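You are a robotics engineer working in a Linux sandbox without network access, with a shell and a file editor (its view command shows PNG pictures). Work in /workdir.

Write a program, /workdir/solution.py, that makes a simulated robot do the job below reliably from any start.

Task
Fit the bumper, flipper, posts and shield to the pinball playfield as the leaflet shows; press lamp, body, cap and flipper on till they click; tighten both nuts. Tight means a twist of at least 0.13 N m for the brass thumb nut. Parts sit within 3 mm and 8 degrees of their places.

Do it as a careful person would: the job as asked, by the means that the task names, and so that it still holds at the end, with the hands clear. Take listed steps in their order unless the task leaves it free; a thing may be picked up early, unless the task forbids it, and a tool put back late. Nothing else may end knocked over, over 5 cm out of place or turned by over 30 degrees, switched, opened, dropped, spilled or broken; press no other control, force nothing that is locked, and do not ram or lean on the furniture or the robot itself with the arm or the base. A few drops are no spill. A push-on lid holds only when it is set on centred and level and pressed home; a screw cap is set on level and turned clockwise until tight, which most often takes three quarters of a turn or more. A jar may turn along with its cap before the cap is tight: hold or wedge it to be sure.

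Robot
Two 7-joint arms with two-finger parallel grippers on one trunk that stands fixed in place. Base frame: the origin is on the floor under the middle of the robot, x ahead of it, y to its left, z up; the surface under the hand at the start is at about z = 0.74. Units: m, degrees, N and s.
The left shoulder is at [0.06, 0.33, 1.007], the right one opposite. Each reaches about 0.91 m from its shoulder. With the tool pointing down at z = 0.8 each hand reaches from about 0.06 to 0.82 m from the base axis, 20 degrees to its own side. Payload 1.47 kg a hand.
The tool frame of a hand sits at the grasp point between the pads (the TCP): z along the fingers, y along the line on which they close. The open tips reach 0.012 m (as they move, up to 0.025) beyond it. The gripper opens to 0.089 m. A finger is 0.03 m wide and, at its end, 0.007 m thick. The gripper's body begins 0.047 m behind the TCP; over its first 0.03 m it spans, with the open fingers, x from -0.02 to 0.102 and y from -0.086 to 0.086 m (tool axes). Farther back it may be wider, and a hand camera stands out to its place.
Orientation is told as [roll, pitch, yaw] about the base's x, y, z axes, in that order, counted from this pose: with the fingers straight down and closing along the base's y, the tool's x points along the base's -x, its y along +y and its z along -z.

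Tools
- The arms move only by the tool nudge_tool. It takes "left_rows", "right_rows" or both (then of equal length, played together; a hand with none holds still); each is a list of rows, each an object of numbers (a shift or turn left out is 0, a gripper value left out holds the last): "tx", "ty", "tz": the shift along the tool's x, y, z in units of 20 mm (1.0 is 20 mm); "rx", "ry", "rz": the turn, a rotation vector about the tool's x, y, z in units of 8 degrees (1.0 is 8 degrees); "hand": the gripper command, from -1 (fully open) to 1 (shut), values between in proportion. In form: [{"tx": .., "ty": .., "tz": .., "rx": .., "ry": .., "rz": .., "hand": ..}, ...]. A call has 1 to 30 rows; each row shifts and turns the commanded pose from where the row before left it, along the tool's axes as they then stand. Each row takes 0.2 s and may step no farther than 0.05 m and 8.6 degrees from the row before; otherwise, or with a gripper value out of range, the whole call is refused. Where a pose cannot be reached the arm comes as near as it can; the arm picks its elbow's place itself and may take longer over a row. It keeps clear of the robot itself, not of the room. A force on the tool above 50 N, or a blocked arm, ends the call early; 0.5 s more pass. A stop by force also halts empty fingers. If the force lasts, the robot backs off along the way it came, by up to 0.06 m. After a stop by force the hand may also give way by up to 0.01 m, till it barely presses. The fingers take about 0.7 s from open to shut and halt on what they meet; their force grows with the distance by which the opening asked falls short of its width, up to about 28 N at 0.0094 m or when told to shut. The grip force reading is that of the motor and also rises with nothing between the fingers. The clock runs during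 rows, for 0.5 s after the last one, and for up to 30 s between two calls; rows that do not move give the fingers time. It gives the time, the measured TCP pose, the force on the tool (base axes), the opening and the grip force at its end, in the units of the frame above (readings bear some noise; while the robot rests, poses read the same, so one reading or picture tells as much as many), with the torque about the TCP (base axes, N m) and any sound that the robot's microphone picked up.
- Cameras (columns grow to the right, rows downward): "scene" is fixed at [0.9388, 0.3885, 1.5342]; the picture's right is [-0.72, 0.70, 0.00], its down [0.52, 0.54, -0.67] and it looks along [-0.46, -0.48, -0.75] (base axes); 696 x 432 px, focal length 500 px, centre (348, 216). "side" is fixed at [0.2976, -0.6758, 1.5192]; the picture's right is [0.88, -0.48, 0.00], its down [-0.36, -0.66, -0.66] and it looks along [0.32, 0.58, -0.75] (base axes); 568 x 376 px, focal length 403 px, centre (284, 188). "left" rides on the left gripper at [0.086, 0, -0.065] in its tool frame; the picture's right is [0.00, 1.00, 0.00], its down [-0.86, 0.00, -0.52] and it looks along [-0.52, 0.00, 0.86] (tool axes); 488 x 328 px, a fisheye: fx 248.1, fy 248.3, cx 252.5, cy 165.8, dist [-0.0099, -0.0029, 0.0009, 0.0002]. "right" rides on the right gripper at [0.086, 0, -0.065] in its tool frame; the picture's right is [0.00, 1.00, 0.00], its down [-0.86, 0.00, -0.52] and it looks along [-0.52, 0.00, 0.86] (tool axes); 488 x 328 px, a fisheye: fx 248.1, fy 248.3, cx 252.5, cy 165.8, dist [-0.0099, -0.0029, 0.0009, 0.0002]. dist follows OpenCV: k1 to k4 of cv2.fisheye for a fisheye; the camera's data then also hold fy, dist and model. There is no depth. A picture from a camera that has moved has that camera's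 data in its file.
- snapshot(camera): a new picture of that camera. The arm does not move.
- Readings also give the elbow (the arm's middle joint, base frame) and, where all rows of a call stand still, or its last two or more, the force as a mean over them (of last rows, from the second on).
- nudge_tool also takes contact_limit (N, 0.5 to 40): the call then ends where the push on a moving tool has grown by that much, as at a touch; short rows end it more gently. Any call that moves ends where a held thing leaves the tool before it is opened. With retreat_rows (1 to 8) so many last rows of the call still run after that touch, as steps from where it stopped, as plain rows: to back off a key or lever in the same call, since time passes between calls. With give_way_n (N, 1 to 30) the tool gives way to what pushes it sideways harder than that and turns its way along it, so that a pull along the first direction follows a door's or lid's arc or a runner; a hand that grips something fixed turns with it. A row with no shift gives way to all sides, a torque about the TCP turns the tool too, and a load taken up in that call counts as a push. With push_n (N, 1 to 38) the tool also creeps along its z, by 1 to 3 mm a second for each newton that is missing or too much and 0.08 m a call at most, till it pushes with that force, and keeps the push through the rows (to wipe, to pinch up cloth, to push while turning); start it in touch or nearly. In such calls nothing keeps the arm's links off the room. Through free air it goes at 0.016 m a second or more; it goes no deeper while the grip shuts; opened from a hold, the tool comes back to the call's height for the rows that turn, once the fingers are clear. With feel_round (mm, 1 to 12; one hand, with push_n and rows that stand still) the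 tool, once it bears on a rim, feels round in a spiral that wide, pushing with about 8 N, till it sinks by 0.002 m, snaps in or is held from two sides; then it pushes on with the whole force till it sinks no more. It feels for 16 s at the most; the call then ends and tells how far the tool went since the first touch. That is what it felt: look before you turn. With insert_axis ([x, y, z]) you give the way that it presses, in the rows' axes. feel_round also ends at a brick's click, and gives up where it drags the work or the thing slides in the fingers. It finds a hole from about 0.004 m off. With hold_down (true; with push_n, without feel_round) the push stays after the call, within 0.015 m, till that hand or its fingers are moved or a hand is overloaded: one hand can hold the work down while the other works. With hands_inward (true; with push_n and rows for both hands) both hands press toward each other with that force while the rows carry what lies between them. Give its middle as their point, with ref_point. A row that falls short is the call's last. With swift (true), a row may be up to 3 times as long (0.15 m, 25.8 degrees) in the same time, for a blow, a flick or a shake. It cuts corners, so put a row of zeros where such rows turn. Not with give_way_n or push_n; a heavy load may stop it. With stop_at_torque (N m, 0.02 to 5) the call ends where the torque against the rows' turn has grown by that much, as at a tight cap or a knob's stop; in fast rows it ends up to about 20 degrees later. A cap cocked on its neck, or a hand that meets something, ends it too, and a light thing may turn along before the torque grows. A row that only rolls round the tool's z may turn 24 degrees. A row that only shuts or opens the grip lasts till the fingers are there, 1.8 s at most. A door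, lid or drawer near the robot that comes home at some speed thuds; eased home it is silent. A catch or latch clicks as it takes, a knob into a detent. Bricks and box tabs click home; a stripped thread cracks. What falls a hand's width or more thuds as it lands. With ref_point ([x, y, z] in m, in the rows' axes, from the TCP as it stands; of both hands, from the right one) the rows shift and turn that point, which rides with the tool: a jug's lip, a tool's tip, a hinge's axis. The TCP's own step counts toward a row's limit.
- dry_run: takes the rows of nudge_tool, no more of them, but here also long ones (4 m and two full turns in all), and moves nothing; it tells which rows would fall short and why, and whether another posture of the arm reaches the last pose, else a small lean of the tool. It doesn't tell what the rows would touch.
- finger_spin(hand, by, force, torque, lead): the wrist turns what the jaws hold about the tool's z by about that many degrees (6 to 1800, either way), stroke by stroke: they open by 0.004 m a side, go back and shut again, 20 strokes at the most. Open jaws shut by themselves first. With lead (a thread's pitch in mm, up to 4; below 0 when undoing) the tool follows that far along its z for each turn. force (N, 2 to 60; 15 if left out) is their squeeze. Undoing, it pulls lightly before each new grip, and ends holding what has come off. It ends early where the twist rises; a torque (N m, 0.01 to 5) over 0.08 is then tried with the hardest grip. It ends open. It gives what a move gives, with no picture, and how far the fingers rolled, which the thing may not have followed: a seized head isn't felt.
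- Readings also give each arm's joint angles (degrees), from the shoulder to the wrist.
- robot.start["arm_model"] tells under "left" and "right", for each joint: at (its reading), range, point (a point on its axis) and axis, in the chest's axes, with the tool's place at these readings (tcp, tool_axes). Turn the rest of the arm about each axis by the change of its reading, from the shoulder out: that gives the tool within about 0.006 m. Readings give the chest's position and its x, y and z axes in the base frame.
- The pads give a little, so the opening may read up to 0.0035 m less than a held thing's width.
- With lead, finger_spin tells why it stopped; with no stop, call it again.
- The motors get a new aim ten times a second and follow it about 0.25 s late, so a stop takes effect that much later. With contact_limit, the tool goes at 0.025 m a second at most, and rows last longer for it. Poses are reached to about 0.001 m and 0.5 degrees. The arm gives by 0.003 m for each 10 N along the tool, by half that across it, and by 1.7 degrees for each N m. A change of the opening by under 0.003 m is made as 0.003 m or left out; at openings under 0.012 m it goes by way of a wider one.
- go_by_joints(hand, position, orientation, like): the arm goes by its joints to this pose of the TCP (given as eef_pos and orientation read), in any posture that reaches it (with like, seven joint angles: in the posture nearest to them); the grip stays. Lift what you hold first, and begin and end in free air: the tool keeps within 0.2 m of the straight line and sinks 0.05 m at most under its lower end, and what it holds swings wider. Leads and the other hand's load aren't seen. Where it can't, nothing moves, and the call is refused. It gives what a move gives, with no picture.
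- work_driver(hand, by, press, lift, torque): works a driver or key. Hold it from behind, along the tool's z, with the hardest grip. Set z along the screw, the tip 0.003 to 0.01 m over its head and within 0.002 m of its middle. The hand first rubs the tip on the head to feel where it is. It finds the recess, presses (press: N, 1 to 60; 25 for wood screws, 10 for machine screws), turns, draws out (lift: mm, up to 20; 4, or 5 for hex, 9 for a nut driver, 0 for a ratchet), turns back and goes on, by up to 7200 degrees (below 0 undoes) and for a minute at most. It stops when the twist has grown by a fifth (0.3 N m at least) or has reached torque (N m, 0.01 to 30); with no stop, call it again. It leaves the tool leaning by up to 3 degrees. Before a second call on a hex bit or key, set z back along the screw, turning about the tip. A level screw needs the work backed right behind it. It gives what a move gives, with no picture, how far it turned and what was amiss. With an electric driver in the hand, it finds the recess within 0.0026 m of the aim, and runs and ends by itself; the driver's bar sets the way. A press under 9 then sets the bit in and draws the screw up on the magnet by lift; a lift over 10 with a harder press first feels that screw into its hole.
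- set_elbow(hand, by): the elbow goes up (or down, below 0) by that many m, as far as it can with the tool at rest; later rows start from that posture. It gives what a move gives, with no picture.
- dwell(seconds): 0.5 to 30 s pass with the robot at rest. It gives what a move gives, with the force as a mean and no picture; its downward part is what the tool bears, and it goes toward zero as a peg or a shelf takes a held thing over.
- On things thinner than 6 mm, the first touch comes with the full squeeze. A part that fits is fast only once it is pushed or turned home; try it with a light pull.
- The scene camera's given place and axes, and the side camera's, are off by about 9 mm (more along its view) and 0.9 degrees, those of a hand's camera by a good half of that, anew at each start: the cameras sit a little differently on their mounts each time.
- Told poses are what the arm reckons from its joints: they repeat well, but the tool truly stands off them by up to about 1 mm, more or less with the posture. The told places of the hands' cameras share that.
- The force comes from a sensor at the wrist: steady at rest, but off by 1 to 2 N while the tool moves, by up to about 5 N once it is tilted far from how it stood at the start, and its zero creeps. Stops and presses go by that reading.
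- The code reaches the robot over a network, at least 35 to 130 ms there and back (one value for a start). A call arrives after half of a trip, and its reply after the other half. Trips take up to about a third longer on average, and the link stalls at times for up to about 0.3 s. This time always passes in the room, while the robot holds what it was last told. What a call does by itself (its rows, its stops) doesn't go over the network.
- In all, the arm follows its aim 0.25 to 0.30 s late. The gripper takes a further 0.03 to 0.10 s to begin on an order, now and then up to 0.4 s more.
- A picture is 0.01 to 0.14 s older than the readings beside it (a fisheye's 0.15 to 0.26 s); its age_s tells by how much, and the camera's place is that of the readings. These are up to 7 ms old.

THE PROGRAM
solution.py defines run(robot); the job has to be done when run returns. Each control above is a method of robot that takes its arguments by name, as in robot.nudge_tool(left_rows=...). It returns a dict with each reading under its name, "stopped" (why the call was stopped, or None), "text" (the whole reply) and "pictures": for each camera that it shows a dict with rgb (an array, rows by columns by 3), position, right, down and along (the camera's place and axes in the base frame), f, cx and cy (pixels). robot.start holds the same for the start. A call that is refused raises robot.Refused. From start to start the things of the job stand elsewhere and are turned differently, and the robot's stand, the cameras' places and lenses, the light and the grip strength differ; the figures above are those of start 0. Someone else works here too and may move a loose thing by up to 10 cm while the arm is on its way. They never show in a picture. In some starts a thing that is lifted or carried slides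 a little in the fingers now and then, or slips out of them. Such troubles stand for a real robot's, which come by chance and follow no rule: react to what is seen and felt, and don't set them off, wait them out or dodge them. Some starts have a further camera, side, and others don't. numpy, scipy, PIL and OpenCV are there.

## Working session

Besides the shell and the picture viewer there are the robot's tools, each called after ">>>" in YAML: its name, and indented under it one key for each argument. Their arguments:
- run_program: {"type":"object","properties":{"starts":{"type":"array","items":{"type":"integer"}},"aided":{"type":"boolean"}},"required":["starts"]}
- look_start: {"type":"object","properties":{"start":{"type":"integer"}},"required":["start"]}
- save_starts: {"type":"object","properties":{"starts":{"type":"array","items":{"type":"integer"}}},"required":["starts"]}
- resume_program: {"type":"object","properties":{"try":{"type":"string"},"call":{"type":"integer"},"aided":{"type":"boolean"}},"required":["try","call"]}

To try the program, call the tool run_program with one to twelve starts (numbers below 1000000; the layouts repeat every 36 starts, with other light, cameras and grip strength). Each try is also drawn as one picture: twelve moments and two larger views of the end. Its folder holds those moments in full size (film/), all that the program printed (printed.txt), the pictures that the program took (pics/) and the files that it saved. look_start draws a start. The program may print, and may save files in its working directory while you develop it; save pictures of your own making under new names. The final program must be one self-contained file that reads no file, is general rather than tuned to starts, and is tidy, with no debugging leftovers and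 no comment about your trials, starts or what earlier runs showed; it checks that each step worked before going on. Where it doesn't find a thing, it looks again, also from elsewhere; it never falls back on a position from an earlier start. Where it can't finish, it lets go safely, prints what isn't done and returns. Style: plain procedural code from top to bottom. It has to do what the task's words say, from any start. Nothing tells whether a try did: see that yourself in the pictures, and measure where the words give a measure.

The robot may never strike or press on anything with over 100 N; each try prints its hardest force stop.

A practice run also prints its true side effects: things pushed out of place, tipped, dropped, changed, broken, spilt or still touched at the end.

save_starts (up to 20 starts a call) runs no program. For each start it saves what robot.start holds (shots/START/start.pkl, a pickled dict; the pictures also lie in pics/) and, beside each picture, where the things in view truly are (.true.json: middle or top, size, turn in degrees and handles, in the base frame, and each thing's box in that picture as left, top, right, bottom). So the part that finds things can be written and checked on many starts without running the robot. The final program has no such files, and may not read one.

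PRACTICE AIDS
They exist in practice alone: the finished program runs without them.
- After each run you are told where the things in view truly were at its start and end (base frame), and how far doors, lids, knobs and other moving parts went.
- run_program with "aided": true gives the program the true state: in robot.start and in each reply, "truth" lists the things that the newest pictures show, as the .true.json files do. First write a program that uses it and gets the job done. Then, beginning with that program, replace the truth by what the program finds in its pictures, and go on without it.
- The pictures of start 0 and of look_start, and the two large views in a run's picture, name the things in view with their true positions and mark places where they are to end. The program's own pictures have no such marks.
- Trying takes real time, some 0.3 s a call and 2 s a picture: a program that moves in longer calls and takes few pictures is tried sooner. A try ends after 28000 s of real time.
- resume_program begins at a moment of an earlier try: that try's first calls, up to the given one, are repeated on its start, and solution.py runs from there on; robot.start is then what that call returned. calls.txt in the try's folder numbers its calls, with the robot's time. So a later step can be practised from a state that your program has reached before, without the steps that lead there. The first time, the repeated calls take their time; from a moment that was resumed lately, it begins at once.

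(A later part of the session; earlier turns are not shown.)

```bash
cd /workdir && sed -n 1110,1600p solution.py
```

```text
# ---------------------------------------------------------------- what stands in the way

MARGINS_MM = (1, 2, 4, 7, 12, 20)


def disc(radius):
    return cv2.getStructuringElement(cv2.MORPH_ELLIPSE, (2 * radius + 1,) * 2)


def make_relief(job, without=None):
    """Height maps of all that stands on the table, widened by each of the margins."""
    clouds = [part_points(part) for part in job.parts if part is not without]
    clouds += [apply(job.board, plane_grid(-BOARD_HALF, BOARD_HALF + MM, 2 * MM)), apply(job.board, PINS.points)]
    slope = plane_grid((-0.003, -0.2115), (0.2, 0.212), 3 * MM)
    slope[..., 2] = np.interp(slope[..., 0], (-0.003, 0.128), (0.002, 0.27))
    clouds += [apply(leaflet, slope) for leaflet in job.leaflets]
    points = np.vstack([cloud.reshape(-1, 3) for cloud in clouds] + [job.clutter])
    size = np.int32(np.round((WORK_HIGH - WORK_LOW) / MM))
    heights = np.full(size[::-1], TABLE_Z, np.float32)
    cells = np.clip(np.int32(np.round((points[:, :2] - WORK_LOW) / MM)), 0, size - 1)
    np.maximum.at(heights, (cells[:, 1], cells[:, 0]), points[:, 2])
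    x, y = (WORK_LOW[i] + MM * np.arange(size[i]) for i in (0, 1))
    heights[np.ix_(abs(y - job.board[1, 3]) > PATCH_HALF + 0.06, x > 0.4)] = 1.04
    relief = [cv2.morphologyEx(heights, cv2.MORPH_CLOSE, np.ones((5, 5)))]
    for step in np.diff((0,) + MARGINS_MM):
        relief.append(cv2.dilate(relief[-1], disc(step)))
    return relief[1:]


def margin(relief, points):
    """For each of some point sets the sideways room, in millimetres, by which it clears the relief."""
    points = np.float32(points)
    cells = np.clip(np.int32((points[..., :2] - WORK_LOW) / MM + 0.5), 0, np.array(relief[0].shape[::-1]) - 1)
    sets, near = np.nonzero(points[..., 2] < relief[-1][cells[..., 1], cells[..., 0]] + MM)
    room = np.full(len(points), MARGINS_MM[-1])
    for heights, narrower in reversed(list(zip(relief, (0,) + MARGINS_MM))):
        room[sets[points[sets, near, 2] < heights[cells[sets, near, 1], cells[sets, near, 0]] + MM]] = narrower
    return room


@functools.cache
def hand_points(*openings, spare=0.005):
    """Points on the fingers at some openings and, with room to spare, on the hand and its wrist."""
    points = [box_points(*box, step) for opening in openings
              for box, step in zip(hand_boxes(opening), 2 * (0.004, 0.007, 0.01, 0.015))]
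    points += [box_points(low - spare, high + spare, 0.016) for low, high in hand_boxes(0)[8:]]
    return np.vstack(points + [box_points((-0.05, -0.06, -0.3), (0.05, 0.06, -0.19), 0.025)])


def forearm_points(arm, joints):
    """Points on the forearm for a stack of joint angles."""
    places = forward(arm, joints)[1]
    spine = np.linspace(places[:, 3], places[:, 4], 9, axis=1)
    return (spine[:, :, None] + 0.06 * unit(box_points((-1, -1, -1), (1, 1, 0), 1.1))).reshape(len(joints), -1, 3)


# ---------------------------------------------------------------- travelling

CARRY_Z = 0.925
HIGH_Z = 1.09


def park_pose(arm):
    return tool_pose((0.27, 0.56 * arm.side, HIGH_Z), 45 * arm.side)


def is_parked(arm):
    return np.linalg.norm(arm.aim[:3, 3] - park_pose(arm)[:3, 3]) < 0.02


def drawn_in(arm, joints):
    """The same bearing and roll, with the hand high and near the shoulder; a load stays over the table."""
    reach, height = (0.36, HIGH_Z) if arm.held is None else (0.46, 0.97)
    posture = solve_joints(arm, tool_pose((*arm.shoulder[:2] + (reach, 0), height), 0)[None])[0][0]
    posture[0] = -arm.side * heading(forward(arm, joints[None])[1][0, 4] - arm.shoulder)
    posture[6] = joints[6]
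    return posture


def route_is_clear(arm, relief, points, route):
    """Whether joint moves through these postures keep at least as clear as their ends are."""
    joints = np.vstack([np.linspace(a, b, int(abs(b - a)[:6].max() / 1.5 + abs(b - a)[6] / 10) + 2)
                        for a, b in zip(route, route[1:])])
    room = margin(relief, np.hstack([apply(forward(arm, joints)[0], points), forearm_points(arm, joints)]) - 0.012 * UP)
    return room.min() >= min(room[0], room[-1]) and (room[3:-3] > 0).all()


def travel(job, arm, pose, relief):
    """Takes the hand through free air to a pose, once the other hand is out of the way."""
    other = job.arms[HANDS[arm.name == "left"]]
    if not is_parked(other) and not np.allclose(pose, park_pose(arm)):
        travel(job, other, park_pose(other), relief)
    (goal,), (reached,) = solve_joints(arm, pose[None])
    if not reached:
        return False
    points = hand_points(round(gap_now(job, arm), 3))
    if arm.held is not None:
        points = np.vstack([points, apply(arm.held.in_hand, SHAPES[arm.held.name].points[::5])])
    for simplest in (0, 0, 1, 3):
        if arm.held is not None and not gripping(job, arm):
            break
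        now = reading(job, arm, "joint angles")
        first, second = drawn_in(arm, now), drawn_in(arm, goal)
        routes = ([], [second], [first], [first, second])[simplest:]
        stops = next((stops for stops in routes if route_is_clear(arm, relief, points, [now, *stops, goal])), routes[-1])
        if all(swing(job, arm, stop) for stop in stops) and swing(job, arm, goal, pose):
            return True
    return False


def raised(poses):
    """Tool poses lifted straight up to where hand and load pass over the work."""
    poses = poses.copy()
    poses[..., 2, 3] = np.maximum(poses[..., 2, 3] + 0.05, CARRY_Z)
    return poses


# ---------------------------------------------------------------- choosing how to hold a part

def grip(point, width, depth, azimuths=(90, 270), floor=1.5, cost=0.0, tilts=(0, 180), rough=False):
    """Where the pads take a part that rests within a range of tilts, in its own frame and in millimetres.

    The tips reach a depth past the point and stay above the floor; the camera faces one of the azimuths.
    A rough grip is only good for fetching the part out into the open.
    """
    return SimpleNamespace(point=np.array(point) * MM, width=width * MM, depth=depth * MM, azimuths=azimuths,
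                           floor=floor * MM, cost=cost, tilts=tilts, rough=rough)


def shield_grip(corner, height, **options):
    """From a corner of the shield to the side across from it."""
    first, second = np.delete(HOLES_MM, corner, 0)
    along = unit(second - first)
    across = first + along * ((HOLES_MM[corner] - first) @ along) - HOLES_MM[corner]
    return grip((*HOLES_MM[corner] + across / 2, height), np.linalg.norm(across) + 19.4, 8.5,
                (heading(along), heading(-along)), **options)


GRIPS = {
    "spring": [grip((0, 0, 5.5), 21.4, 4)],
    "skirt": [grip((0, 0, 14.5), 25.6, 5, floor=9.5, tilts=(0, 20)), grip((0, 0, 0.5), 54, 6, tilts=(100, 180))],
    "ring": [grip((0, 0, 42.5), 74, 7, tilts=(0, 150)), grip((0, 0, 42.5), 56, 7, (0, 180, 30, -30, 150, 210), tilts=(0, 10)),
             grip((0, 0, 22), 71, 8, tilts=(150, 180)),
             *(grip((0, y, 41.2), 5, 6, (0, 180), tilts=(25, 100), rough=True) for y in (24, -24)),
             *(grip((x, 0, 20), 4.4, 5, rough=True) for x in (33, -33))],
    "lamp": [grip((0, 0, 16.5), 12.8, 5), grip((0, 0, 13), 26, 5, (0, 180), rough=True)],
    "body": [grip((0, 0, 25), 48, 6)],
    "cap": [grip((0, 0, 11), 55.7, 5)],
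    "flipper": [grip((0, 0, 10), 24.1, 6, (0, 180), tilts=(0, 30)), grip((26, 0, 10), 77, 6, cost=1.5),
                *(grip((x, 0, 13), 25 - 0.19 * x, 6, (0, 180), rough=True) for x in (0, 8, 28))],
    "post": [grip((0, 0, 14), 15, 7), grip((0, 0, 20.5), 13, 3.5, floor=16.5, cost=2, tilts=(0, 10))],
    "shield": [spot for corner in range(3) for spot in (
        shield_grip(corner, 4, floor=-12, tilts=(0, 90)), shield_grip(corner, 4, cost=2, tilts=(0, 90)),
        shield_grip(corner, -1, tilts=(90, 180)))],
    "nut": [grip((0, 0, 9), 19.3, 5, tilts=(0, 150)), grip((0, 0, 6.5), 19.3, 5, tilts=(150, 180))],
}
TILTS = (0, 10, -10, 20, -20, 28.5, -28.5, 36, -36, 45, 51, 57, 64)
TOPPLING_TILT = 68


def tilt_of(pose):
    return np.degrees(np.arccos(np.clip(pose[2, 2], -1, 1)))


def fingers_fit(part, hold):
    """Whether the open fingers stay clear of the part that they are to hold."""
    points = apply(inverse(hold.tool), SHAPES[part.name].points)
    boxes = hand_boxes(hold.opening)[[0, 1, 4, 5], :, None]
    return not ((points > boxes[:, 0] - 2 * MM) & (points < boxes[:, 1] + 2 * MM)).all(-1).any()


def holds_at(part, spot, hand, rough):
    """The holds with the pads on a spot of a part and the hand turned a given way."""
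    point, tip = apply(part.pose, spot.point), tip_reach(spot.width)
    floor = max(TABLE_Z + 1.5 * MM, part_points(part)[:, 2].min() + (spot.floor if tilt_of(part.pose) < 8 else 1.5 * MM))
    lowest = 0.015 * abs(hand[2, 0]) + (spot.width / 2 + 0.014) * abs(hand[2, 1])
    options, taken, holds = [], [], []
    for aside in np.array((0, 4, -4, 8, -8, 10.5, -10.5, 12.5, -12.5)) * MM:
        tool = frame(point) @ hand @ shift(aside, 0, spot.depth - tip)
        tool[2, 3] += max(floor + lowest - apply(tool, (0, 0, tip))[2], 0)
        x, y, z = apply(inverse(tool), point)
        inset = min(0.015 - abs(x), tip - z)
        local = inverse(part.pose) @ tool @ shift(y=y)
        if inset > 1.5 * MM:
            cost = 0.004 / inset + abs(x) / 0.02 + (3 - tilt_of(hand) / 60) ** 2 + (0 if rough else 6 - tilt_of(local) / 30)
            options.append((spot.cost + cost, x, local))
    for cost, x, local in sorted(options, key=lambda option: option[0]):
        if all(abs(x - other) > 6 * MM for other in taken):
            taken.append(x)
            for extra, play in enumerate((0.014, 0.007, 0.026)[:2 + rough]):
                opening = min(spot.width + play, FULL_OPENING)
                holds.append(SimpleNamespace(tool=local, point=spot.point, width=spot.width, opening=opening,
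                                             cost=cost + extra, rough=rough))
    return holds


def holds_of(part, rough=False):
    """The ways to hold a part as it lies, with the simplest first; each has the tool's pose in the part's frame."""
    holds = []
    standing = KINDS[part.name].period == 0 and abs(part.pose[2, 2]) > 0.99
    slants = (0, 15, -15, 30, -30, 45, -45) if rough and not standing else (0,)
    for spot in GRIPS[part.name]:
        if spot.rough > rough or not spot.tilts[0] <= tilt_of(part.pose) <= spot.tilts[1]:
            continue
        for azimuth, skew, roll, tilt in itertools.product(spot.azimuths[:1 if standing else None], slants, slants, TILTS):
            slant = np.hypot(skew, 1.3 * roll)
            if spot.width * np.sin(np.radians(slant)) < 0.02:
                hand = tool_pose((0, 0, 0), heading(part.pose[:, 0]) + azimuth + skew, tilt) @ turn("x", roll)
                for hold in holds_at(part, spot, hand, rough):
                    hold.cost += (slant / 25) ** 2
                    holds.append(hold)
    return sorted(holds, key=lambda hold: hold.cost)


def variants(name, pose, step=15):
    """The poses in which a part is just the same."""
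    step = KINDS[name].period or (step if abs(pose[2, 2]) > 0.99 else 180)
    return np.array([pose @ turn("z", yaw) for yaw in range(0, 360, step)])


def efforts(arm, relief, tools, points):
    """How hard it is for an arm to take each of some tool poses; endless where it lacks reach or room."""
    costs = np.full(len(tools), np.inf)
    wrists = tools[:, :3, 3] - 0.25 * tools[:, :3, 2] - arm.shoulder
    usable = np.flatnonzero((np.linalg.norm(wrists, axis=1) < 0.73) & (-arm.side * heading(wrists.T) < 60))
    usable = usable[margin(relief, apply(tools[usable], points[::7])) > 0]
    if len(usable):
        outward = tools[usable]
        outward[:, :3, 3] += 0.008 * unit(wrists[usable] * (1, 1, 0))
        joints, reached = solve_joints(arm, np.concatenate([outward, raised(outward)]))
        reached = reached.reshape(2, -1).all(0)
        joints, usable = joints[:len(usable)][reached], usable[reached]
    if len(usable):
        room = margin(relief, np.hstack([apply(tools[usable], points), forearm_points(arm, joints)]))
        spare = np.minimum(joints - arm.limits[:, 0], arm.limits[:, 1] - joints).min(1)
        costs[usable] = np.where((room > 0) & (spare > 8), 4 / np.maximum(room, 1), np.inf)
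        costs[usable] += (joints[:, 6] / 250) ** 2 + (joints[:, 4] / 90) ** 2 + (15 / spare) ** 2
        costs[usable] += np.clip(2.5 - joints[:, 5] / 10, 0, 3)
    return costs


def easiest(job, relief, tools, opening, extra=0.0):
    """The arm and the tool pose that are the least effort, or (None, None)."""
    costs = np.array([efforts(arm, relief, tools, hand_points(opening)) + extra + 0.3 * is_parked(arm)
                      for arm in job.arms.values()])
    hand, best = np.unravel_index(costs.argmin(), costs.shape)
    return (job.arms[HANDS[hand]], tools[best]) if np.isfinite(costs.min()) else (None, None)


def failed_before(job, tools):
    """What it costs to try again tool poses like those that have failed."""
    return sum(5 * (np.linalg.norm((tools - miss) * (1, 1, 1, 12), axis=(1, 2)) < 0.6) for miss in job.misses)


def plan_move(job, relief, part, goals, limit=np.inf, direct=True, rough=False):
    """The easiest way for one hand to take a part to one of some poses, on its pin or else on the table; or None.

    The goals may be a function of the hold. With a nut the hand must be free to go round a little at the pin.
    Where the hand would meet the table first, the part is let go just above it.
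    """
    best = None
    spread = 5 if part.name == "nut" and direct else 1
    starts = variants(part.name, part.pose, 5 if rough else 15) if abs(part.pose[2, 2]) > 0.99 else part.pose[None]
    for hold, arm in itertools.product(holds_of(part, rough), job.arms.values()):
        if hold.cost + 0.5 > limit:
            break
        points = hand_points(hold.width, hold.opening, spare=0.001 if rough else 0.005)
        first = hold.cost + efforts(arm, relief, starts @ hold.tool, points) + failed_before(job, starts @ hold.tool)
        if min(first) + 0.25 >= limit or rough and not fingers_fit(part, hold):
            continue
        ends = np.array(goals(hold) if callable(goals) else goals)
        gaps = np.clip(TABLE_Z + 1.5 * MM - apply(ends @ hold.tool, points)[..., 2].min(1), 0, 0 if direct else 0.025)
        ends[:, 2, 3] += gaps
        second = maximum_filter1d(efforts(arm, relief, ends @ hold.tool, points), spread, mode="wrap")
        second += failed_before(job, ends @ hold.tool) + gaps / 0.003
        if min(first) + min(second) < limit:
            limit = min(first) + min(second)
            best = SimpleNamespace(arm=arm, part=part, hold=hold, start=starts[first.argmin()], relief=relief,
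                                   goal=ends[second.argmin()], gap=gaps[second.argmin()], cost=limit, direct=direct)
    return best


def free_spots(job, relief, inset=0.0):
    """Places on the bare table with room round them, and an inset more to its edge, as near as may be to both arms."""
    grid = plane_grid(WORK_LOW, WORK_HIGH, MAP_STEP)[..., :2]
    bare = (sample(relief[0], (grid - WORK_LOW) / MM) < TABLE_Z + MM) * cv2.erode(job.table, disc(int(inset / MAP_STEP)))
    room = np.minimum(cv2.distanceTransform(bare, cv2.DIST_L2, 5) * MAP_STEP, 0.065)
    return peaks(np.float32(room * (1 - 0.6 * np.linalg.norm(grid - (0.42, 0), axis=-1))), 0.2, 4, 0.025)


def plan_set_down(job, relief, part, goals):
    """The easiest way to lay a part elsewhere, or anew on its rest, so that it can be fitted from there, or None."""
    stages = []
    stands = [(spot, 0.0) for spot in free_spots(job, relief)]
    if part.name == "shield":
        stands.append((middle_of(part), part.pose[2, 3] - TABLE_Z))
    for spot, height in stands:
        for pose in rest_poses(part.name, spot, KINDS[part.name].tilts[0], height, 45):
            onward = plan_move(job, relief, SimpleNamespace(name=part.name, pose=pose), goals,
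                               min([np.inf] + [cost + 2 for cost, _, level in stages if level == height]))
            stages += [(onward.cost, pose, height)] if onward else []
    best, limit = None, np.inf
    for cost, pose, _ in sorted(stages, key=lambda stage: stage[0]):
        plan = plan_move(job, relief, part, variants(part.name, shift(z=MM) @ pose), limit - cost, direct=False)
        if plan:
            best, limit = plan, cost + plan.cost
    return best


def laid_poses(part, spots, tilt, hold):
    """Poses on the table for a held part that is tipped round the line between the pads to a tilt."""
    axis = (part.pose @ hold.tool)[:3, 1] * (tilt_of(part.pose) - tilt)
    pose = min((twist((0, 0, 0, *way * axis)) @ part.pose for way in (1, -1)), key=tilt_of)
    points = apply(pose, SHAPES[part.name].points)
    pose = shift(*-points[:, :2].mean(0), -points[:, 2].min()) @ pose
    return np.array([upright(*spot, TABLE_Z + MM, yaw) for spot in spots for yaw in range(0, 360, 30)]) @ pose


def plan_step(job, step, parts):
    """How to bring one of some loose parts to its seat.

    That is done directly if it can be and hasn't failed twice in that way, or else by way of the table,
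    where a part is righted or brought within reach.
    """
    goals = variants(step.name, job.board @ step.seat @ shift(z=step.drop))
    choices = [(make_relief(job, part), part) for part in parts]
    ready = [(relief, part) for relief, part in choices if tilt_of(part.pose) < 110 and abs(part.pose[2, 0]) < 0.15]
    plans = [plan_move(job, relief, part, goals) for relief, part in ready
             if tilt_of(part.pose) < KINDS[part.name].tilts[0] + 20]
    plan = min(filter(None, plans), key=lambda plan: plan.cost, default=None)
    for relief, part in ready:
        if not plan or failed_before(job, plan.goal[None] @ plan.hold.tool) > 5:
            plan = plan_set_down(job, relief, part, goals) or plan
    for (relief, part), rough in itertools.product(choices, (False, True)):
        tilt = tilt_of(part.pose) if rough else 90 if 90 in KINDS[part.name].fallen else TOPPLING_TILT
        spots = free_spots(job, relief, 0.0 if rough else 0.05)
        if spots and (rough or tilt_of(part.pose) > 110):
            ends = functools.partial(laid_poses, part, spots, tilt)
            plan = plan or plan_move(job, relief, part, ends, direct=False, rough=rough)
    return plan


def plan_slide(job, part):
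    """A free place for the playfield, near its first one and no farther off, where it least hinders taking a part."""
    others = np.vstack([job.clutter] + [part_points(other) for name in KINDS for other in loose_parts(job, name)])
    corners = box_points((*-BOARD_HALF, 0), (*BOARD_HALF, 0), 1)
    before, choices = job.board, [(np.inf, job.board)]
    for way in arc((0, 0), 0.038, 9, 85, 275)[0]:
        pose = shift(*job.home + way - before[:2, 3]) @ before
        if off_board(pose, others).min() > 0.003 and sample(job.table, to_cells(apply(pose, corners))).all():
            move_board(job, pose)
            plan = plan_move(job, make_relief(job, part), part, part.pose[None], direct=False)
            choices.append(((plan.cost if plan else 99) - 20 * off_board(pose, middle_of(part)), pose))
    move_board(job, before)
    return min(choices, key=lambda choice: choice[0])[1]


# ---------------------------------------------------------------- the leaflet's steps

def leaflet_step(name, at, seat, entry, yaw=0, drop=0.0, click=False):
    """A part's place on the playfield, with its heights in millimetres: seated, and on meeting its pin.

    It may be let go by the drop above its seat; the rest of the way it is pressed or screwed.
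    """
    return SimpleNamespace(name=name, seat=upright(*np.array((*at, seat)) * MM, yaw), rise=(entry - seat) * MM,
                           drop=drop * MM, click=click, part=None, done=False)


def leaflet_steps():
    return [leaflet_step("spring", BUMPER_MM, 0, 33),
            leaflet_step("skirt", BUMPER_MM, 2.8, 33),
            leaflet_step("ring", BUMPER_MM, -14.3, 6),
            leaflet_step("lamp", BUMPER_MM, 24.7, 33, drop=4.5, click=True),
            leaflet_step("body", BUMPER_MM, 21, 51, drop=1.3, click=True),
            leaflet_step("cap", BUMPER_MM, 46.2, 52, drop=1.3, click=True),
            leaflet_step("flipper", SHAFT_MM, 1.9, 17, yaw=210, drop=1.3, click=True),
            *(leaflet_step("post", stud, 0, 36) for stud in STUDS_MM),
            leaflet_step("shield", np.mean(STUDS_MM, 0), 24, 36),
            *(leaflet_step("nut", stud, 27, 36, drop=5.3) for stud in STUDS_MM[1:])]


def loose_parts(job, name):
    return [part for part in job.parts if part.name == name and all(part is not step.part for step in job.steps)]


# ---------------------------------------------------------------- looking round

def find_board(job):
    """A first rough pose of the playfield, from the pictures at hand or else from over the table."""
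    pictures = job.robot.start["pictures"]
    job.board, score = max((match_print(make_view(pictures[hand])) for hand in HANDS), key=lambda match: match[1])
    for arm, y in itertools.product(job.arms.values(), (0.1, 0.35)):
        pose = tool_pose((0.5, y * arm.side, HIGH_Z), 0, 31)
        if score < 0.35 and travel(job, arm, pose, make_relief(job)):
            job.board, score = max((job.board, score), match_print(look(job, arm)), key=lambda match: match[1])
    return score > 0.25


def calibrate(job, arm):
    """Finds where a hand's camera truly sits by viewing the print from several sides; gives the views."""
    centre = job.board[:3, 3]
    outward = unit((centre - arm.shoulder) * (1, 1, 0))
    relief = make_relief(job)
    views = []
    for tilts, spins, distance in (((5, 15, 25, 35), (-90, 0, 90), 0.13), ((35, 45, 55), (90, 0, -90), 0.15)):
        poses = np.array([tool_pose(centre, heading(outward), tilt) @ shift(z=-distance) for tilt in tilts])
        pose = poses[solve_joints(arm, frame(0.02 * outward) @ poses)[1].argmax()]
        views += [look(job, arm) for spin in spins if travel(job, arm, pose @ turn("z", spin), relief)]
    tracks = [locate_print(view, job.board) for view in views]
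    good = [(view, track) for view, track in zip(views, tracks) if track.share > 0.4]
    if len(good) >= 3:
        arm.mount, board = fit_mount(*zip(*good))
        job.board = upright(*board[:3, 3], heading(board[:, 0]))
    return [mounted(view, arm.mount) for view in views]


def sweep_table(job, arm, aside=0.0):
    """Views of the table round the playfield, as far as it lies on an arm's side."""
    relief = make_relief(job)
    lanes = [y for y in job.board[1, 3] + aside + np.array((-0.32, -0.11, 0.11, 0.32)) if y * arm.side > 0]
    poses = [tool_pose((0.42, y, 0.93), 0, 31) for y in lanes] + [tool_pose((0.66, y, 0.93), 0, 40) for y in lanes[::-1]]
    return [look(job, arm) for pose in poses if travel(job, arm, pose, relief)]


def survey(job):
    """Calibrates both cameras and maps the table with all that lies on it."""
    views = []
    for arm in job.arms.values():
        set_opening(job, arm, 0)
        views += calibrate(job, arm) + sweep_table(job, arm)
    job.home = job.board[:2, 3]
    job.leaflets = find_leaflets(job, views)
    job.table = find_table(job, views)
    for name in KINDS:
        doubtful = accept(job, spot_parts(job, views, name, False), caution=1.0 if name == "ring" else 0.0)
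        accept(job, look_closer(job, name, [middle_of(part) for part in doubtful], False))
    job.clutter = find_clutter(job, views)


def look_at(job, point):
    """Close slanting views of a point from two sides on which nothing hides it."""
    relief = make_relief(job)
    angles = np.array(list(itertools.product(range(0, 360, 30), (-12, 3, 20, 35, 50))))
    tools = np.array([tool_pose(point, *pair) for pair in angles]) @ frame(-apply(CAMERA_IN_TOOL, (0, -0.04, 0.22)))
    rays = unit(apply(tools, CAMERA_IN_TOOL[None, :3, 3]) - point)
    room = margin(relief, point + rays * np.arange(0.03, 0.2, 0.003)[:, None])
    extra = angles[:, 1] / 40 + 6 * rays[:, 0, 2] + 8 / (1 + room)
    views = []
    for _ in range(2):
        arm, tool = easiest(job, relief, tools, 0.0, extra)
        if arm is not None and travel(job, arm, tool, relief):
            if gap_now(job, arm) > 0.002:
                set_opening(job, arm, 0)
            views.append(look(job, arm))
            extra = extra - 4 * np.minimum(np.linalg.norm(rays[:, 0] - unit(views[-1].pose[:3, 3] - point), axis=1), 0.9)
            if off_board(job.board, point) < 0:
                follow_board(job, views[-1])
    return views


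def look_closer(job, name, places, astray=True):
    """Looks for the missing parts of a kind at some places in turn; gives the sights that stay doubtful.

    What shows far from the place counts for less.
    """
    doubtful = []
    for place in places[:3]:
        sights = spot_parts(job, look_at(job, place), name, astray) if missing(job, name) else []
        for part in sights:
            part.score *= np.interp(np.linalg.norm((middle_of(part) - place)[:2]), (0.08, 0.16), (1.0, 0.6))
        doubtful = accept(job, doubtful + sights, caution=0.15)
    return doubtful


def find_again(job, name, places):
    """Looks for missing parts first where they may be and then all over the table."""
    doubtful = look_closer(job, name, places)
    doubtful += look_closer(job, name, [middle_of(part) for part in doubtful[:1]])
    for aside in (0.0, -0.07):
        if missing(job, name):
            views = []
            for arm in job.arms.values():
                set_opening(job, arm, 0)
                views += sweep_table(job, arm, aside)
            likely = accept(job, spot_parts(job, views, name, True), caution=1.0)
            doubtful = accept(job, doubtful + look_closer(job, name, [middle_of(part) for part in likely]))


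def forget(job, part):
```

```bash
cd /workdir && sed -n 1600,2070p solution.py
```

```text
def forget(job, part):
    job.parts = [other for other in job.parts if other is not part]


def move_board(job, pose):
    job.board = pose
    for step in job.steps:
        if step.part:
            step.part.pose = pose @ step.seat


def follow_board(job, view):
    """Brings the playfield's pose up to date from a view; False if too little of its print shows."""
    view = SimpleNamespace(**{**vars(view), "clear": view.clear.copy()})
    held = job.arms[view.hand].held
    covers = [part_points(step.part) for step in job.steps if step.part]
    for points in covers + ([apply(view.tool @ held.in_hand, SHAPES[held.name].points)] if held else []):
        cv2.fillConvexPoly(view.clear, cv2.convexHull(np.int32(project(view, points).round())), 0)
    reaches, slack = (8, 5, 3, 2), (4, 4, 0.3, 0.05, 0.05, 1.5)
    track = track_print(view, job.board, reaches, slack)
    for near in (job.board, None):
        if track.share < 0.4:
            track = max(track, track_print(view, match_print(view, near)[0], reaches, slack), key=lambda fit: fit.count)
    jumped = np.linalg.norm((track.pose - job.board)[:2, 3]) > 0.015
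    seen = track.count > 25 and track.share > (0.5 if jumped else 0.3)
    if seen:
        move_board(job, upright(*track.pose[:3, 3], heading(track.pose[:, 0])))
    return seen


def look_over_board(job, arm):
    """A view from a hand that hovers over the playfield, whose pose it brings up to date; None if that isn't seen.

    Where the fingers hide the print, the hand draws back for a look at it.
    """
    hover, view = arm.aim, look(job, arm)
    if follow_board(job, view):
        return view
    ahead = unit(hover[:2, 0] + hover[:2, 2])
    tools = np.array([shift(*-back * ahead) @ raised(hover) for back in (0, 0.05, 0.1, 0.14)])
    usable = np.isfinite(efforts(arm, make_relief(job), tools, hand_points(FULL_OPENING)))
    glide(job, arm, tools[0])
    glide(job, arm, tools[np.flatnonzero(usable).max(initial=0)])
    seen = follow_board(job, look(job, arm))
    for pose in (tools[0], hover)[:1 + seen]:
        glide(job, arm, pose)
    return look(job, arm) if seen else None


def on_seat(job, step, views):
    """Whether some views show a step's part on its pin; the ring may lean in its holes."""
    seat = job.board @ step.seat
    others = [(PINS, job.board)] + [(SHAPES[other.name], other.part.pose) for other in job.steps if other.done]
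    pivot = frame(seat[:3, 3]) @ shift(z=0.008) @ frame(rotation=seat[:3, :3])
    score = 0.0
    for height, lean in itertools.product(np.arange(0, 1.2 * step.drop + MM, 1.5 * MM), (0, 7, -7)):
        if views and (lean == 0 or step.name == "ring"):
            pose = shift(z=height) @ pivot @ turn("x", lean) @ inverse(pivot) @ seat
            shape = screened(SHAPES[step.name], pose, others)
            _, pose = fit_shape(views, shape, pose, (0.5, 0.5, 0.5, 1, 1, 1.5), pose)
            score = max(score, likeness(views, shape, pose))
    return score > (0.06 if step.click else 0.25)


# ---------------------------------------------------------------- touching and pushing

GRIP_PUSH = 20
MOST_PUSH = 41


def sink_to(job, arm, pose, heights):
    """Comes down over a pose by stages, each of which makes up for the sideways miss of the one before."""
    miss = np.zeros(2)
    for height in heights:
        if not glide(job, arm, shift(*-miss, height) @ pose, step=0.01):
            miss += 0.7 * (tool_now(job, arm) - pose)[:2, 3]
    return shift(*-miss) @ pose


def touch_down(job, arm, z):
    """Lowers the tool slowly toward a height; gives the reason if it was stopped."""
    return glide(job, arm, shift(z=z - arm.aim[2, 3]) @ arm.aim, 0.002, contact_limit=3)


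def lift_to(job, arm, z):
    """Raises the tool to a height, also if what it holds slips on the way."""
    for _ in range(3):
        if z > arm.aim[2, 3] + MM:
            glide(job, arm, shift(z=z - arm.aim[2, 3]) @ arm.aim)


def compliance(job, arm):
    """How far the tool gives way for each newton on it, by its own spring and by those of the joints."""
    (tool,), (places,), (axes,) = forward(arm, reading(job, arm, "joint angles")[None])
    levers = np.cross(axes, tool[:3, 3] - places)
    return (levers.T @ levers + 0.15 * (np.eye(3) + np.outer(tool[:3, 2], tool[:3, 2]))) * MM


def bear_down(job, arm, rest, push, over=None):
    """One step toward pushing straight down with a force, if asked over a place; gives the push.

    The rest is the force that is read in free air.
    """
    change = 0.9 * compliance(job, arm) @ (reading(job, arm, "force") - rest - push * UP)
    if over is not None:
        change[:2] += 0.7 * (over - reading(job, arm, "eef_pos")[:2])
    glide(job, arm, frame(change) @ arm.aim, 0.002)
    return (reading(job, arm, "force") - rest)[2]


def press(job, arm, over, most):
    """Pushes down over a place, ever harder and at last with a small circling, until there is a click.

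    False if nothing clicked or stood against the push.
    """
    start, rest, pushes = tool_now(job, arm), reading(job, arm, "force"), [0.0]
    eased = arm.aim
    circling = list(arc((0, 0), 2 * MM, 6)[0]) * (most == MOST_PUSH)
    for aside in [0.0] * int(most / 4 + 1) + circling:
        if job.clicked or np.linalg.norm((tool_now(job, arm) - start)[:3, 3]) > 4.5 * MM:
            break
        pushes.append(bear_down(job, arm, rest, min(pushes[-1] + 5, most), over + aside))
    glide(job, arm, eased, 0.003)
    return job.clicked or max(pushes) > 6


# ---------------------------------------------------------------- taking and setting down

def holding(job, arm):
    """Whether the part that was taken fills the fingers as it should."""
    return gripping(job, arm) and abs(gap_now(job, arm) - arm.held.hold.width) < 0.004


def take(job, plan):
    """Picks a part up as planned; False if it isn't there or doesn't stay in the fingers as it should."""
    arm, part, hold = plan.arm, plan.part, plan.hold
    above = raised(plan.start @ hold.tool)
    set_opening(job, arm, hold.opening)
    if not travel(job, arm, above, plan.relief):
        return False
    glide(job, arm, shift(z=0.045) @ plan.start @ hold.tool)
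    view = look(job, arm)
    score, part.pose = sight([view], part.name, [plan.start], 0.008, 0.001)
    if score > KINDS[part.name].least + (-0.1 if hold.rough or job.misses else 0.1):
        thin = np.ptp(part_points(part)[:, 2]) < 6 * MM
        tool = shift(z=-1.2 * MM * thin) @ part.pose @ hold.tool
        glide(job, arm, sink_to(job, arm, tool, (0.03,)), 0.004, contact_limit=5)
        set_opening(job, arm, 0)
        part.hold, part.in_hand, part.down = hold, inverse(tool_now(job, arm)) @ part.pose, -arm.aim[2, :3]
        part.in_hand[1, 3] -= apply(part.in_hand, hold.point)[1]
        arm.held = part
        if not (gripping(job, arm) if hold.rough else holding(job, arm)):
            let_go(job, arm)
    lift_to(job, arm, above[2, 3])
    return holding(job, arm)


def let_go(job, arm):
    if gripping(job, arm):
        set_opening(job, arm, gap_now(job, arm) + arm.held.hold.opening - arm.held.hold.width)
    arm.held = None


def set_down(job, plan):
    """Lowers the held part to the table until it touches, where planned or else where it was taken."""
    arm, tool = plan.arm, plan.goal @ plan.hold.tool
    lift_to(job, arm, CARRY_Z)
    if plan.direct or not travel(job, arm, raised(tool), plan.relief):
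        job.misses += [tool] * (not plan.direct)
        tool = plan.start @ plan.hold.tool
        if not travel(job, arm, raised(tool), plan.relief) and gripping(job, arm):
            glide(job, arm, raised(tool))
    if gripping(job, arm):
        glide(job, arm, shift(z=0.04) @ tool)
    for _ in range(2):
        if gripping(job, arm):
            touch_down(job, arm, tool[2, 3] - (0.002 if plan.gap else 0.008))


def see_in_hand(job, arm, view, disturbed):
    """Finds how the held part sits in the fingers and gives the fit's score.

    It may have slid down between them or have turned, the more likely so if it has touched something.
    """
    part, shape = arm.held, SHAPES[arm.held.name]
    mounted(view, arm.mount, fingers=False)
    pose = view.tool @ part.in_hand
    about = upright(*apply(pose, part.hold.point), heading(view.tool[:, 1]) + 90)
    long = KINDS[part.name].period > 0
    pitches = (0, 4, -4, 8, -8, 12, -12)[:7 if disturbed else 3]
    turns = itertools.product((0,), pitches, (0, 3, -3)) if long else [(0, 0, 0)]
    ways = ((-UP, 9), (UP, 4), (view.tool[:3, :3] @ part.down, 4))
    slides = np.vstack([(0, 0, 0)] + [np.outer(np.arange(1.5, most, 0.5), way) for way, most in ways]) * MM
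    lengths = np.linalg.norm(slides, axis=1) / MM
    guesses = []
    for angles in turns:
        guess = about @ twist((0, 0, 0, *angles)) @ inverse(about) @ pose
        doubts = 0.04 * (lengths > 0) + 0.01 * lengths + (0.004 if disturbed else 0.012) * np.linalg.norm(angles)
        scores = edge_scores(view, shape, guess, slides) - doubts
        guesses.append((scores.max(), doubts[scores.argmax()], frame(slides[scores.argmax()]), guess))
    slack = (1, 0.6, 0.4, 1, 2, 2) if long else (0.5, 0.3, 0.3, 0.3, 0.5, 0.3)
    fits = [(doubt, *fit_shape([view], shape, slide @ guess, slack, slide @ about))
            for _, doubt, slide, guess in guesses[:1] + sorted(guesses[1:], key=lambda guess: -guess[0])[:3]]
    _, score, fitted = max(fits, key=lambda fit: fit[1] - fit[0])
    part.pose, part.in_hand = fitted, inverse(view.tool) @ fitted
    return score


def feel_way(job, arm, rest):
    """Frees a held part that has caught on its pin: by a light push, or else by feeling round."""
    caught = tool_now(job, arm)[2, 3]
    for push in (4, 6):
        bear_down(job, arm, rest, push)
    if tool_now(job, arm)[2, 3] > caught - 2 * MM and not job.clicked:
        nudge(job, arm, [{}] * 3, push_n=6, feel_round=3, insert_axis=(-UP @ arm.aim[:3, :3]).tolist())
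    for _ in range(5):
        if np.linalg.norm(reading(job, arm, "force") - rest) > 1.2:
            bear_down(job, arm, rest, 0.3)
    arm.aim = tool_now(job, arm)


def thread_on(job, arm, step, tool):
    """Lowers the held part along its pin toward the tool pose at its seat; False if it stays caught."""
    sink_to(job, arm, tool, step.rise + np.array((0.007, 0.003)))
    enough = step.drop + np.clip((step.rise - step.drop) / 3, 1.6 * MM, 3 * MM)
    rest = reading(job, arm, "force")
    for felt in range(3):
        if felt:
            feel_way(job, arm, rest)
        touch_down(job, arm, tool[2, 3] + max(step.drop - 0.001, 0) - 0.002)
        left = (tool_now(job, arm) - tool)[:3, 3]
        if job.clicked or not holding(job, arm) or left[2] < enough:
            return job.clicked or holding(job, arm) and np.linalg.norm(left[:2]) < 7.5 * MM
    return False


def set_on(job, plan, step):
    """Brings the held part over its pin, threads it on and presses it if it has to click; False if it isn't on."""
    arm, part = plan.arm, plan.part
    seat = shift(z=-step.drop) @ inverse(job.board) @ plan.goal
    if not travel(job, arm, raised(plan.goal @ plan.hold.tool), plan.relief):
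        return False
    for attempt in range(3):
        hover = shift(z=max(step.rise + 0.01, 0.025)) @ job.board @ seat @ inverse(part.in_hand)
        glide(job, arm, hover)
        view = look_over_board(job, arm)
        if not view or not holding(job, arm):
            return False
        score = see_in_hand(job, arm, view, attempt > 0)
        if score < 0.8 * KINDS[part.name].least:
            return False
        on = thread_on(job, arm, step, job.board @ seat @ inverse(part.in_hand))
        if on and step.click:
            on = press(job, arm, tool_now(job, arm)[:2, 3], GRIP_PUSH)
        elif on and KINDS[part.name].period:
            on = see_in_hand(job, arm, look(job, arm), True) > 0.5 * score and tilt_of(part.pose) < 10
        if on or not gripping(job, arm):
            return on
        lift_to(job, arm, hover[2, 3])
    return False


# ---------------------------------------------------------------- working on the playfield with the empty hand

NUT_PITCH = 0.85 * MM
NUT_TORQUES = (0.08, 0.2, 0.3, 0.3)


def come_over(job, arm, tool, opening):
    """Brings the empty hand over a tool pose at the playfield; gives that pose after a fresh look, or None."""
    local = inverse(job.board) @ tool
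    if not travel(job, arm, raised(tool), make_relief(job)):
        return None
    set_opening(job, arm, opening)
    glide(job, arm, shift(z=0.03) @ tool)
    look_over_board(job, arm)
    return job.board @ local


def slide_board(job, pose):
    """Slides the playfield to a pose, holding it across its two long studs."""
    move, opening = pose @ inverse(job.board), 0.076
    studs = apply(job.board, lifted(np.array(STUDS_MM[1:]) * MM))
    choices = np.array(list(itertools.product((0.008, 0.014, 0.02), (90, 270), (0, 10, 20, 30, 40))))
    tools = np.array([tool_pose(studs.mean(0) + height * UP, heading(studs[1] - studs[0]) + azimuth, tilt)
                      for height, azimuth, tilt in choices]) @ shift(z=0.004 - tip_reach(0.05))
    tools[:, 2, 3] += 0.015 * tools[:, 2, 0]
    arm, tool = easiest(job, make_relief(job), tools, opening, choices @ (200, 0, 0.05))
    tool = come_over(job, arm, tool, opening) if arm and np.linalg.norm(move[:3, 3]) > 0.01 else None
    if tool is not None:
        if not glide(job, arm, tool, 0.004, contact_limit=5):
            set_opening(job, arm, 0)
            glide(job, arm, move @ tool, 0.003, contact_limit=15)
            move_board(job, shift(*(arm.aim - tool)[:2, 3]) @ job.board)
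            set_opening(job, arm, opening)
        lift_to(job, arm, CARRY_Z)
        follow_board(job, look(job, arm))


def press_home(job, step):
    """Presses a part on its pin with the fingertips till it clicks; False if they don't find it there."""
    opening = 0.036 if step.name == "body" else 0.0
    top = apply(step.part.pose, (0, 0, SHAPES[step.name].points[:, 2].max() + MM))
    angles = np.array(list(itertools.product(range(0, 360, 15), (0, 12, 24, 36))))
    tools = np.array([tool_pose(top, azimuth, tilt) @ shift(0.0145 * (tilt > 0), 0, -tip_reach(opening))
                      for azimuth, tilt in angles])
    arm, tool = easiest(job, make_relief(job, step.part), shift(z=0.005) @ tools, opening,
                        angles[:, 1] / 6 + failed_before(job, tools) / 3)
    tool = arm and come_over(job, arm, shift(z=-0.005) @ tool, opening)
    if tool is None:
        return False
    job.misses.append(tool)
    sink_to(job, arm, tool, (0.014, 0.009))
    there = touch_down(job, arm, tool[2, 3] - 0.005) and tool_now(job, arm)[2, 3] - tool[2, 3] < 0.003
    if there:
        press(job, arm, tool[:2, 3], MOST_PUSH)
    lift_to(job, arm, CARRY_Z)
    step.done = job.clicked
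    return there or job.clicked


def screwed(pose, axis, angle, depth=0.0):
    """A pose turned clockwise round an upright axis and lowered."""
    return frame(axis) @ upright(0, 0, -depth, -angle) @ frame(-axis) @ pose


def screw(job, arm, axis, angle, depth, pace, **options):
    """Turns the hand clockwise round an upright axis, by a pace a row, while it sinks; gives the angle that it went."""
    count = min(int(abs(angle) / pace - 1e-6) + 1, 30)
    row = rows_between(arm.aim, screwed(arm.aim, axis, angle / count, depth / count), 1, 90)
    aim = screwed(arm.aim, axis, angle, depth)
    arm.aim = tool_now(job, arm) if nudge(job, arm, row * count, swift=bool(abs(angle) / count > 8.5), **options) else aim
    return angle - (heading(arm.aim[:, 1]) - heading(aim[:, 1]) + 60) % 360 + 60


def plan_strokes(job, nut):
    """The arm, the hold, the first tool pose and the angle for long and upright strokes on a nut, or None."""
    relief, best = make_relief(job, nut), None
    for hold, arm in itertools.product(holds_of(nut), job.arms.values()):
        least = hold.cost + (180 - tilt_of(hold.tool)) / 5
        if best and least + 1.5 > best.cost:
            continue
        tools = np.array([screwed(nut.pose @ hold.tool, nut.pose[:3, 3], yaw) for yaw in range(0, 360, 8)])
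        costs = efforts(arm, relief, tools, hand_points(hold.width, hold.opening))
        for count in (30, 24, 18, 12, 8, 4):
            worst = least + 40 / count + maximum_filter1d(costs, count + 1, mode="wrap") / 2
            if worst.min() < (best.cost if best else np.inf):
                best = SimpleNamespace(cost=worst.min(), arm=arm, hold=hold, tool=tools[worst.argmin() - count // 2],
                                       angle=8 * count)
    return best


def tighten(job, step):
    """Runs a nut down its stud stroke by stroke and twists it tight; False if the fingers don't find it there."""
    plan = plan_strokes(job, step.part)
    run = step.drop - 0.7 * MM
    top = plan and come_over(job, plan.arm, shift(z=run) @ plan.tool, plan.hold.opening)
    if top is None:
        return False
    arm, axis = plan.arm, step.part.pose[:3, 3]
    pace = 80 / max(180 - tilt_of(top), 4)
    depth = reached = 0.0
    torques, there = list(NUT_TORQUES), True
    glide(job, arm, top, 0.004, contact_limit=5)
    while there and torques and depth < 1.5 * step.drop:
        home_in(job, arm, screwed(top, axis, 0, min(depth, run)))
        set_opening(job, arm, 0)
        there = abs(gap_now(job, arm) - plan.hold.width) < 0.003
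        if reached:
            stroke = screw(job, arm, axis, min(plan.angle, 45), 0.0, min(pace, 3), stop_at_torque=torques[0])
        else:
            sink = plan.angle / 360 * NUT_PITCH
            stroke = screw(job, arm, axis, plan.angle, sink * (depth < step.drop),
                           pace if depth + sink < 0.8 * step.drop else min(pace, 8), stop_at_torque=torques[0])
            depth += max(stroke, min(plan.angle, 60)) / 360 * NUT_PITCH
        if job.state["stopped"] and depth > 0.6 * step.drop:
            reached = torques.pop(0)
        elif reached >= NUT_TORQUES[1]:
            torques.pop(0)
        else:
            reached, torques = 0.0, list(NUT_TORQUES)
        set_opening(job, arm, plan.hold.opening)
        if torques:
            screw(job, arm, axis, -stroke, 0.0, min(2 * pace, 20))
    lift_to(job, arm, CARRY_Z)
    step.done = there and reached >= NUT_TORQUES[1]
    return there


# ---------------------------------------------------------------- the job

GOES = 14


def move_part(job, step, plan):
    """Takes a part to its pin or to a better place on the table, and then sees where it has got to."""
    arm, part = plan.arm, plan.part
    taken = take(job, plan)
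    placed = taken and plan.direct and set_on(job, plan, step)
    if not placed and (plan.direct or not gripping(job, arm)):
        job.misses.append((plan.goal if holding(job, arm) else plan.start) @ plan.hold.tool)
    if placed and step.name == "nut":
        screw(job, arm, (job.board @ step.seat)[:3, 3], 30, 1.5 * MM, 3)
    if not placed and gripping(job, arm):
        set_down(job, plan)
    let_go(job, arm)
    forget(job, part)
    place = apply(arm.aim, (0, 0, 0.02))
    lift_to(job, arm, min(arm.aim[2, 3] + 0.05, CARRY_Z))
    views = [look(job, arm)] if placed else []
    seated = placed and follow_board(job, views[0]) and on_seat(job, step, views) or job.clicked
    lift_to(job, arm, CARRY_Z)
    part.pose = job.board @ step.seat
    if taken and not seated and np.linalg.norm((place - middle_of(part))[:2]) < 0.05:
        seated = on_seat(job, step, look_at(job, middle_of(part)))
    if seated:
        job.parts.append(part)
        step.part, step.done = part, job.clicked or not step.drop
    else:
        find_again(job, step.name, [np.r_[place[:2], TABLE_Z + 0.02]])


def carry_out(job, step):
    """Does one step of the leaflet, starting anew from what is seen when a go fails; False if it can't be done."""
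    job.clicked, job.misses = False, []
    if not loose_parts(job, step.name):
        find_again(job, step.name, [])
    for go in range(GOES):
        parts = loose_parts(job, step.name)
        if step.done or not (step.part or parts):
            break
        if step.part:
            lost = [] if (press_home if step.click else tighten)(job, step) else [step.part]
        else:
            plan = plan_step(job, step, parts)
            lost = [] if plan else parts
            if plan:
                move_part(job, step, plan)
            elif go:
                slide_board(job, plan_slide(job, parts[0]))
        for part in lost:
            step.part = None
            forget(job, part)
            find_again(job, step.name, [middle_of(part)])
    return step.done


def run(robot):
    arms = {hand: make_arm(robot.start, hand) for hand in HANDS}
    job = SimpleNamespace(robot=robot, state=robot.start, settled=False, clicked=False, arms=arms, steps=leaflet_steps(),
                          board=None, home=None, parts=[], misses=[], leaflets=[], clutter=np.zeros((0, 3)),
                          table=np.ones(plane_grid(WORK_LOW, WORK_HIGH, MAP_STEP).shape[:2], np.uint8))
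    for arm in arms.values():
        arm.aim = tool_now(job, arm)
    if find_board(job):
        survey(job)
        for step in job.steps:
            if not carry_out(job, step):
                break
        for arm in arms.values():
            travel(job, arm, park_pose(arm), make_relief(job))
    undone = [step.name for step in job.steps if not step.done]
    print("Not done: " + ", ".join(undone) if undone else "All parts are fitted.")
```

```bash
cd /workdir && cat ed.py && cat build.sh && awk 'length>120{print FILENAME":"FNR": "$0}' src/*.py
```

```text
def sub(p,a,b,new):
    "replaces from the text a up to (not including) b; b None = to the end"
    p='/workdir/src/'+p+'.py'; s=open(p).read(); assert s.count(a)==1,(a,s.count(a)); i=s.index(a); j=len(s) if b is None else s.index(b,i+len(a))
    open(p,'w').write(s[:i]+new+s[j:])
def rep(p,a,new,n=1):
    p='/workdir/src/'+p+'.py'; s=open(p).read(); assert s.count(a)==n,(a,s.count(a)); open(p,'w').write(s.replace(a,new))
cd /workdir; cat src/[a-y]_*.py > core.py
src/b_arm.py:164:         if abs(reading(job, arm, "joint angles") - posture).max() > 25: note("   posture", reading(job, arm, "joint angles").round(), posture.round()) #dev
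src/e_shapes.py:86:     "nut": lathe(32, "dark", (2.3, 3), (2.3, 0), "brass", (6, 0), (6, 4), (10, 4), (10, 13), (2.3, 13), "dark", (2.3, 10)),
src/e_shapes.py:153:     doubled = np.c_[along[:, 0] ** 2 - along[:, 1] ** 2, 2 * along.prod(1)] * (weights / (weights.sum() + 1e-9))[:, None]
src/f_find.py:23:         hue, saturation, brightness = cv2.split(cv2.cvtColor(cv2.GaussianBlur(view.rgb, (0, 0), 0.8), cv2.COLOR_RGB2HSV))
src/f_find.py:62:     matches = sum(sample(paint_map(view, paint), pixels) * (shape.paints[facets] == paint) for paint in set(shape.paints))
src/f_find.py:144:     boxes = [((-x, -y, -0.013), (x, y, 0))] + [((end * x, -y, -BOARD_TOP), (end * (x - 0.016), y, 0)) for end in (-1, 1)]
src/f_find.py:146:     return [apply(job.board, box_points(*box, 1)) for box in boxes] + [apply(leaflet, wedge) for leaflet in job.leaflets]
src/f_find.py:334:             note("   found", part.name, round(part.score, 2), middle_of(part), round(tilt_of(part.pose)), true_offset(job, part.name, part.pose, part.pose) if len(job.clutter) else "") #dev
src/f_find.py:337:             if len(doubtful) < 3: note("   doubt", part.name, round(part.score, 2), middle_of(part), round(tilt_of(part.pose))) #dev
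src/g_room.py:107:         stops = next((stops for stops in routes if route_is_clear(arm, relief, points, [now, *stops, goal])), routes[-1])
src/h_plan.py:27:     "ring": [grip((0, 0, 42.5), 74, 7, tilts=(0, 150)), grip((0, 0, 42.5), 56, 7, (0, 180, 30, -30, 150, 210), tilts=(0, 10)),
src/h_plan.py:60:     floor = max(TABLE_Z + 1.5 * MM, part_points(part)[:, 2].min() + (spot.floor if tilt_of(part.pose) < 8 else 1.5 * MM))
src/h_plan.py:70:             cost = 0.004 / inset + abs(x) / 0.02 + (3 - tilt_of(hand) / 60) ** 2 + (0 if rough else 6 - tilt_of(local) / 30)
src/h_plan.py:90:         for azimuth, skew, roll, tilt in itertools.product(spot.azimuths[:1 if standing else None], slants, slants, TILTS):
src/h_plan.py:171:     bare = (sample(relief[0], (grid - WORK_LOW) / MM) < TABLE_Z + MM) * cv2.erode(job.table, disc(int(inset / MAP_STEP)))
src/i_look.py:40:     poses = [tool_pose((0.42, y, 0.93), 0, 31) for y in lanes] + [tool_pose((0.66, y, 0.93), 0, 40) for y in lanes[::-1]]
src/i_look.py:76:             extra = extra - 4 * np.minimum(np.linalg.norm(rays[:, 0] - unit(views[-1].pose[:3, 3] - point), axis=1), 0.9)
src/j_hand.py:151:     note("   inhand", round(score, 2), untwist(inverse(about) @ fitted @ inverse(pose) @ about).round(1), true_offset(job, part.name, pose, about)) #dev
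src/j_hand.py:285:     arm.aim = tool_now(job, arm) if nudge(job, arm, row * count, swift=bool(abs(angle) / count > 8.5), **options) else aim
src/k_run.py:66:     job = SimpleNamespace(robot=robot, state=robot.start, settled=False, clicked=False, arms=arms, steps=leaflet_steps(),
```

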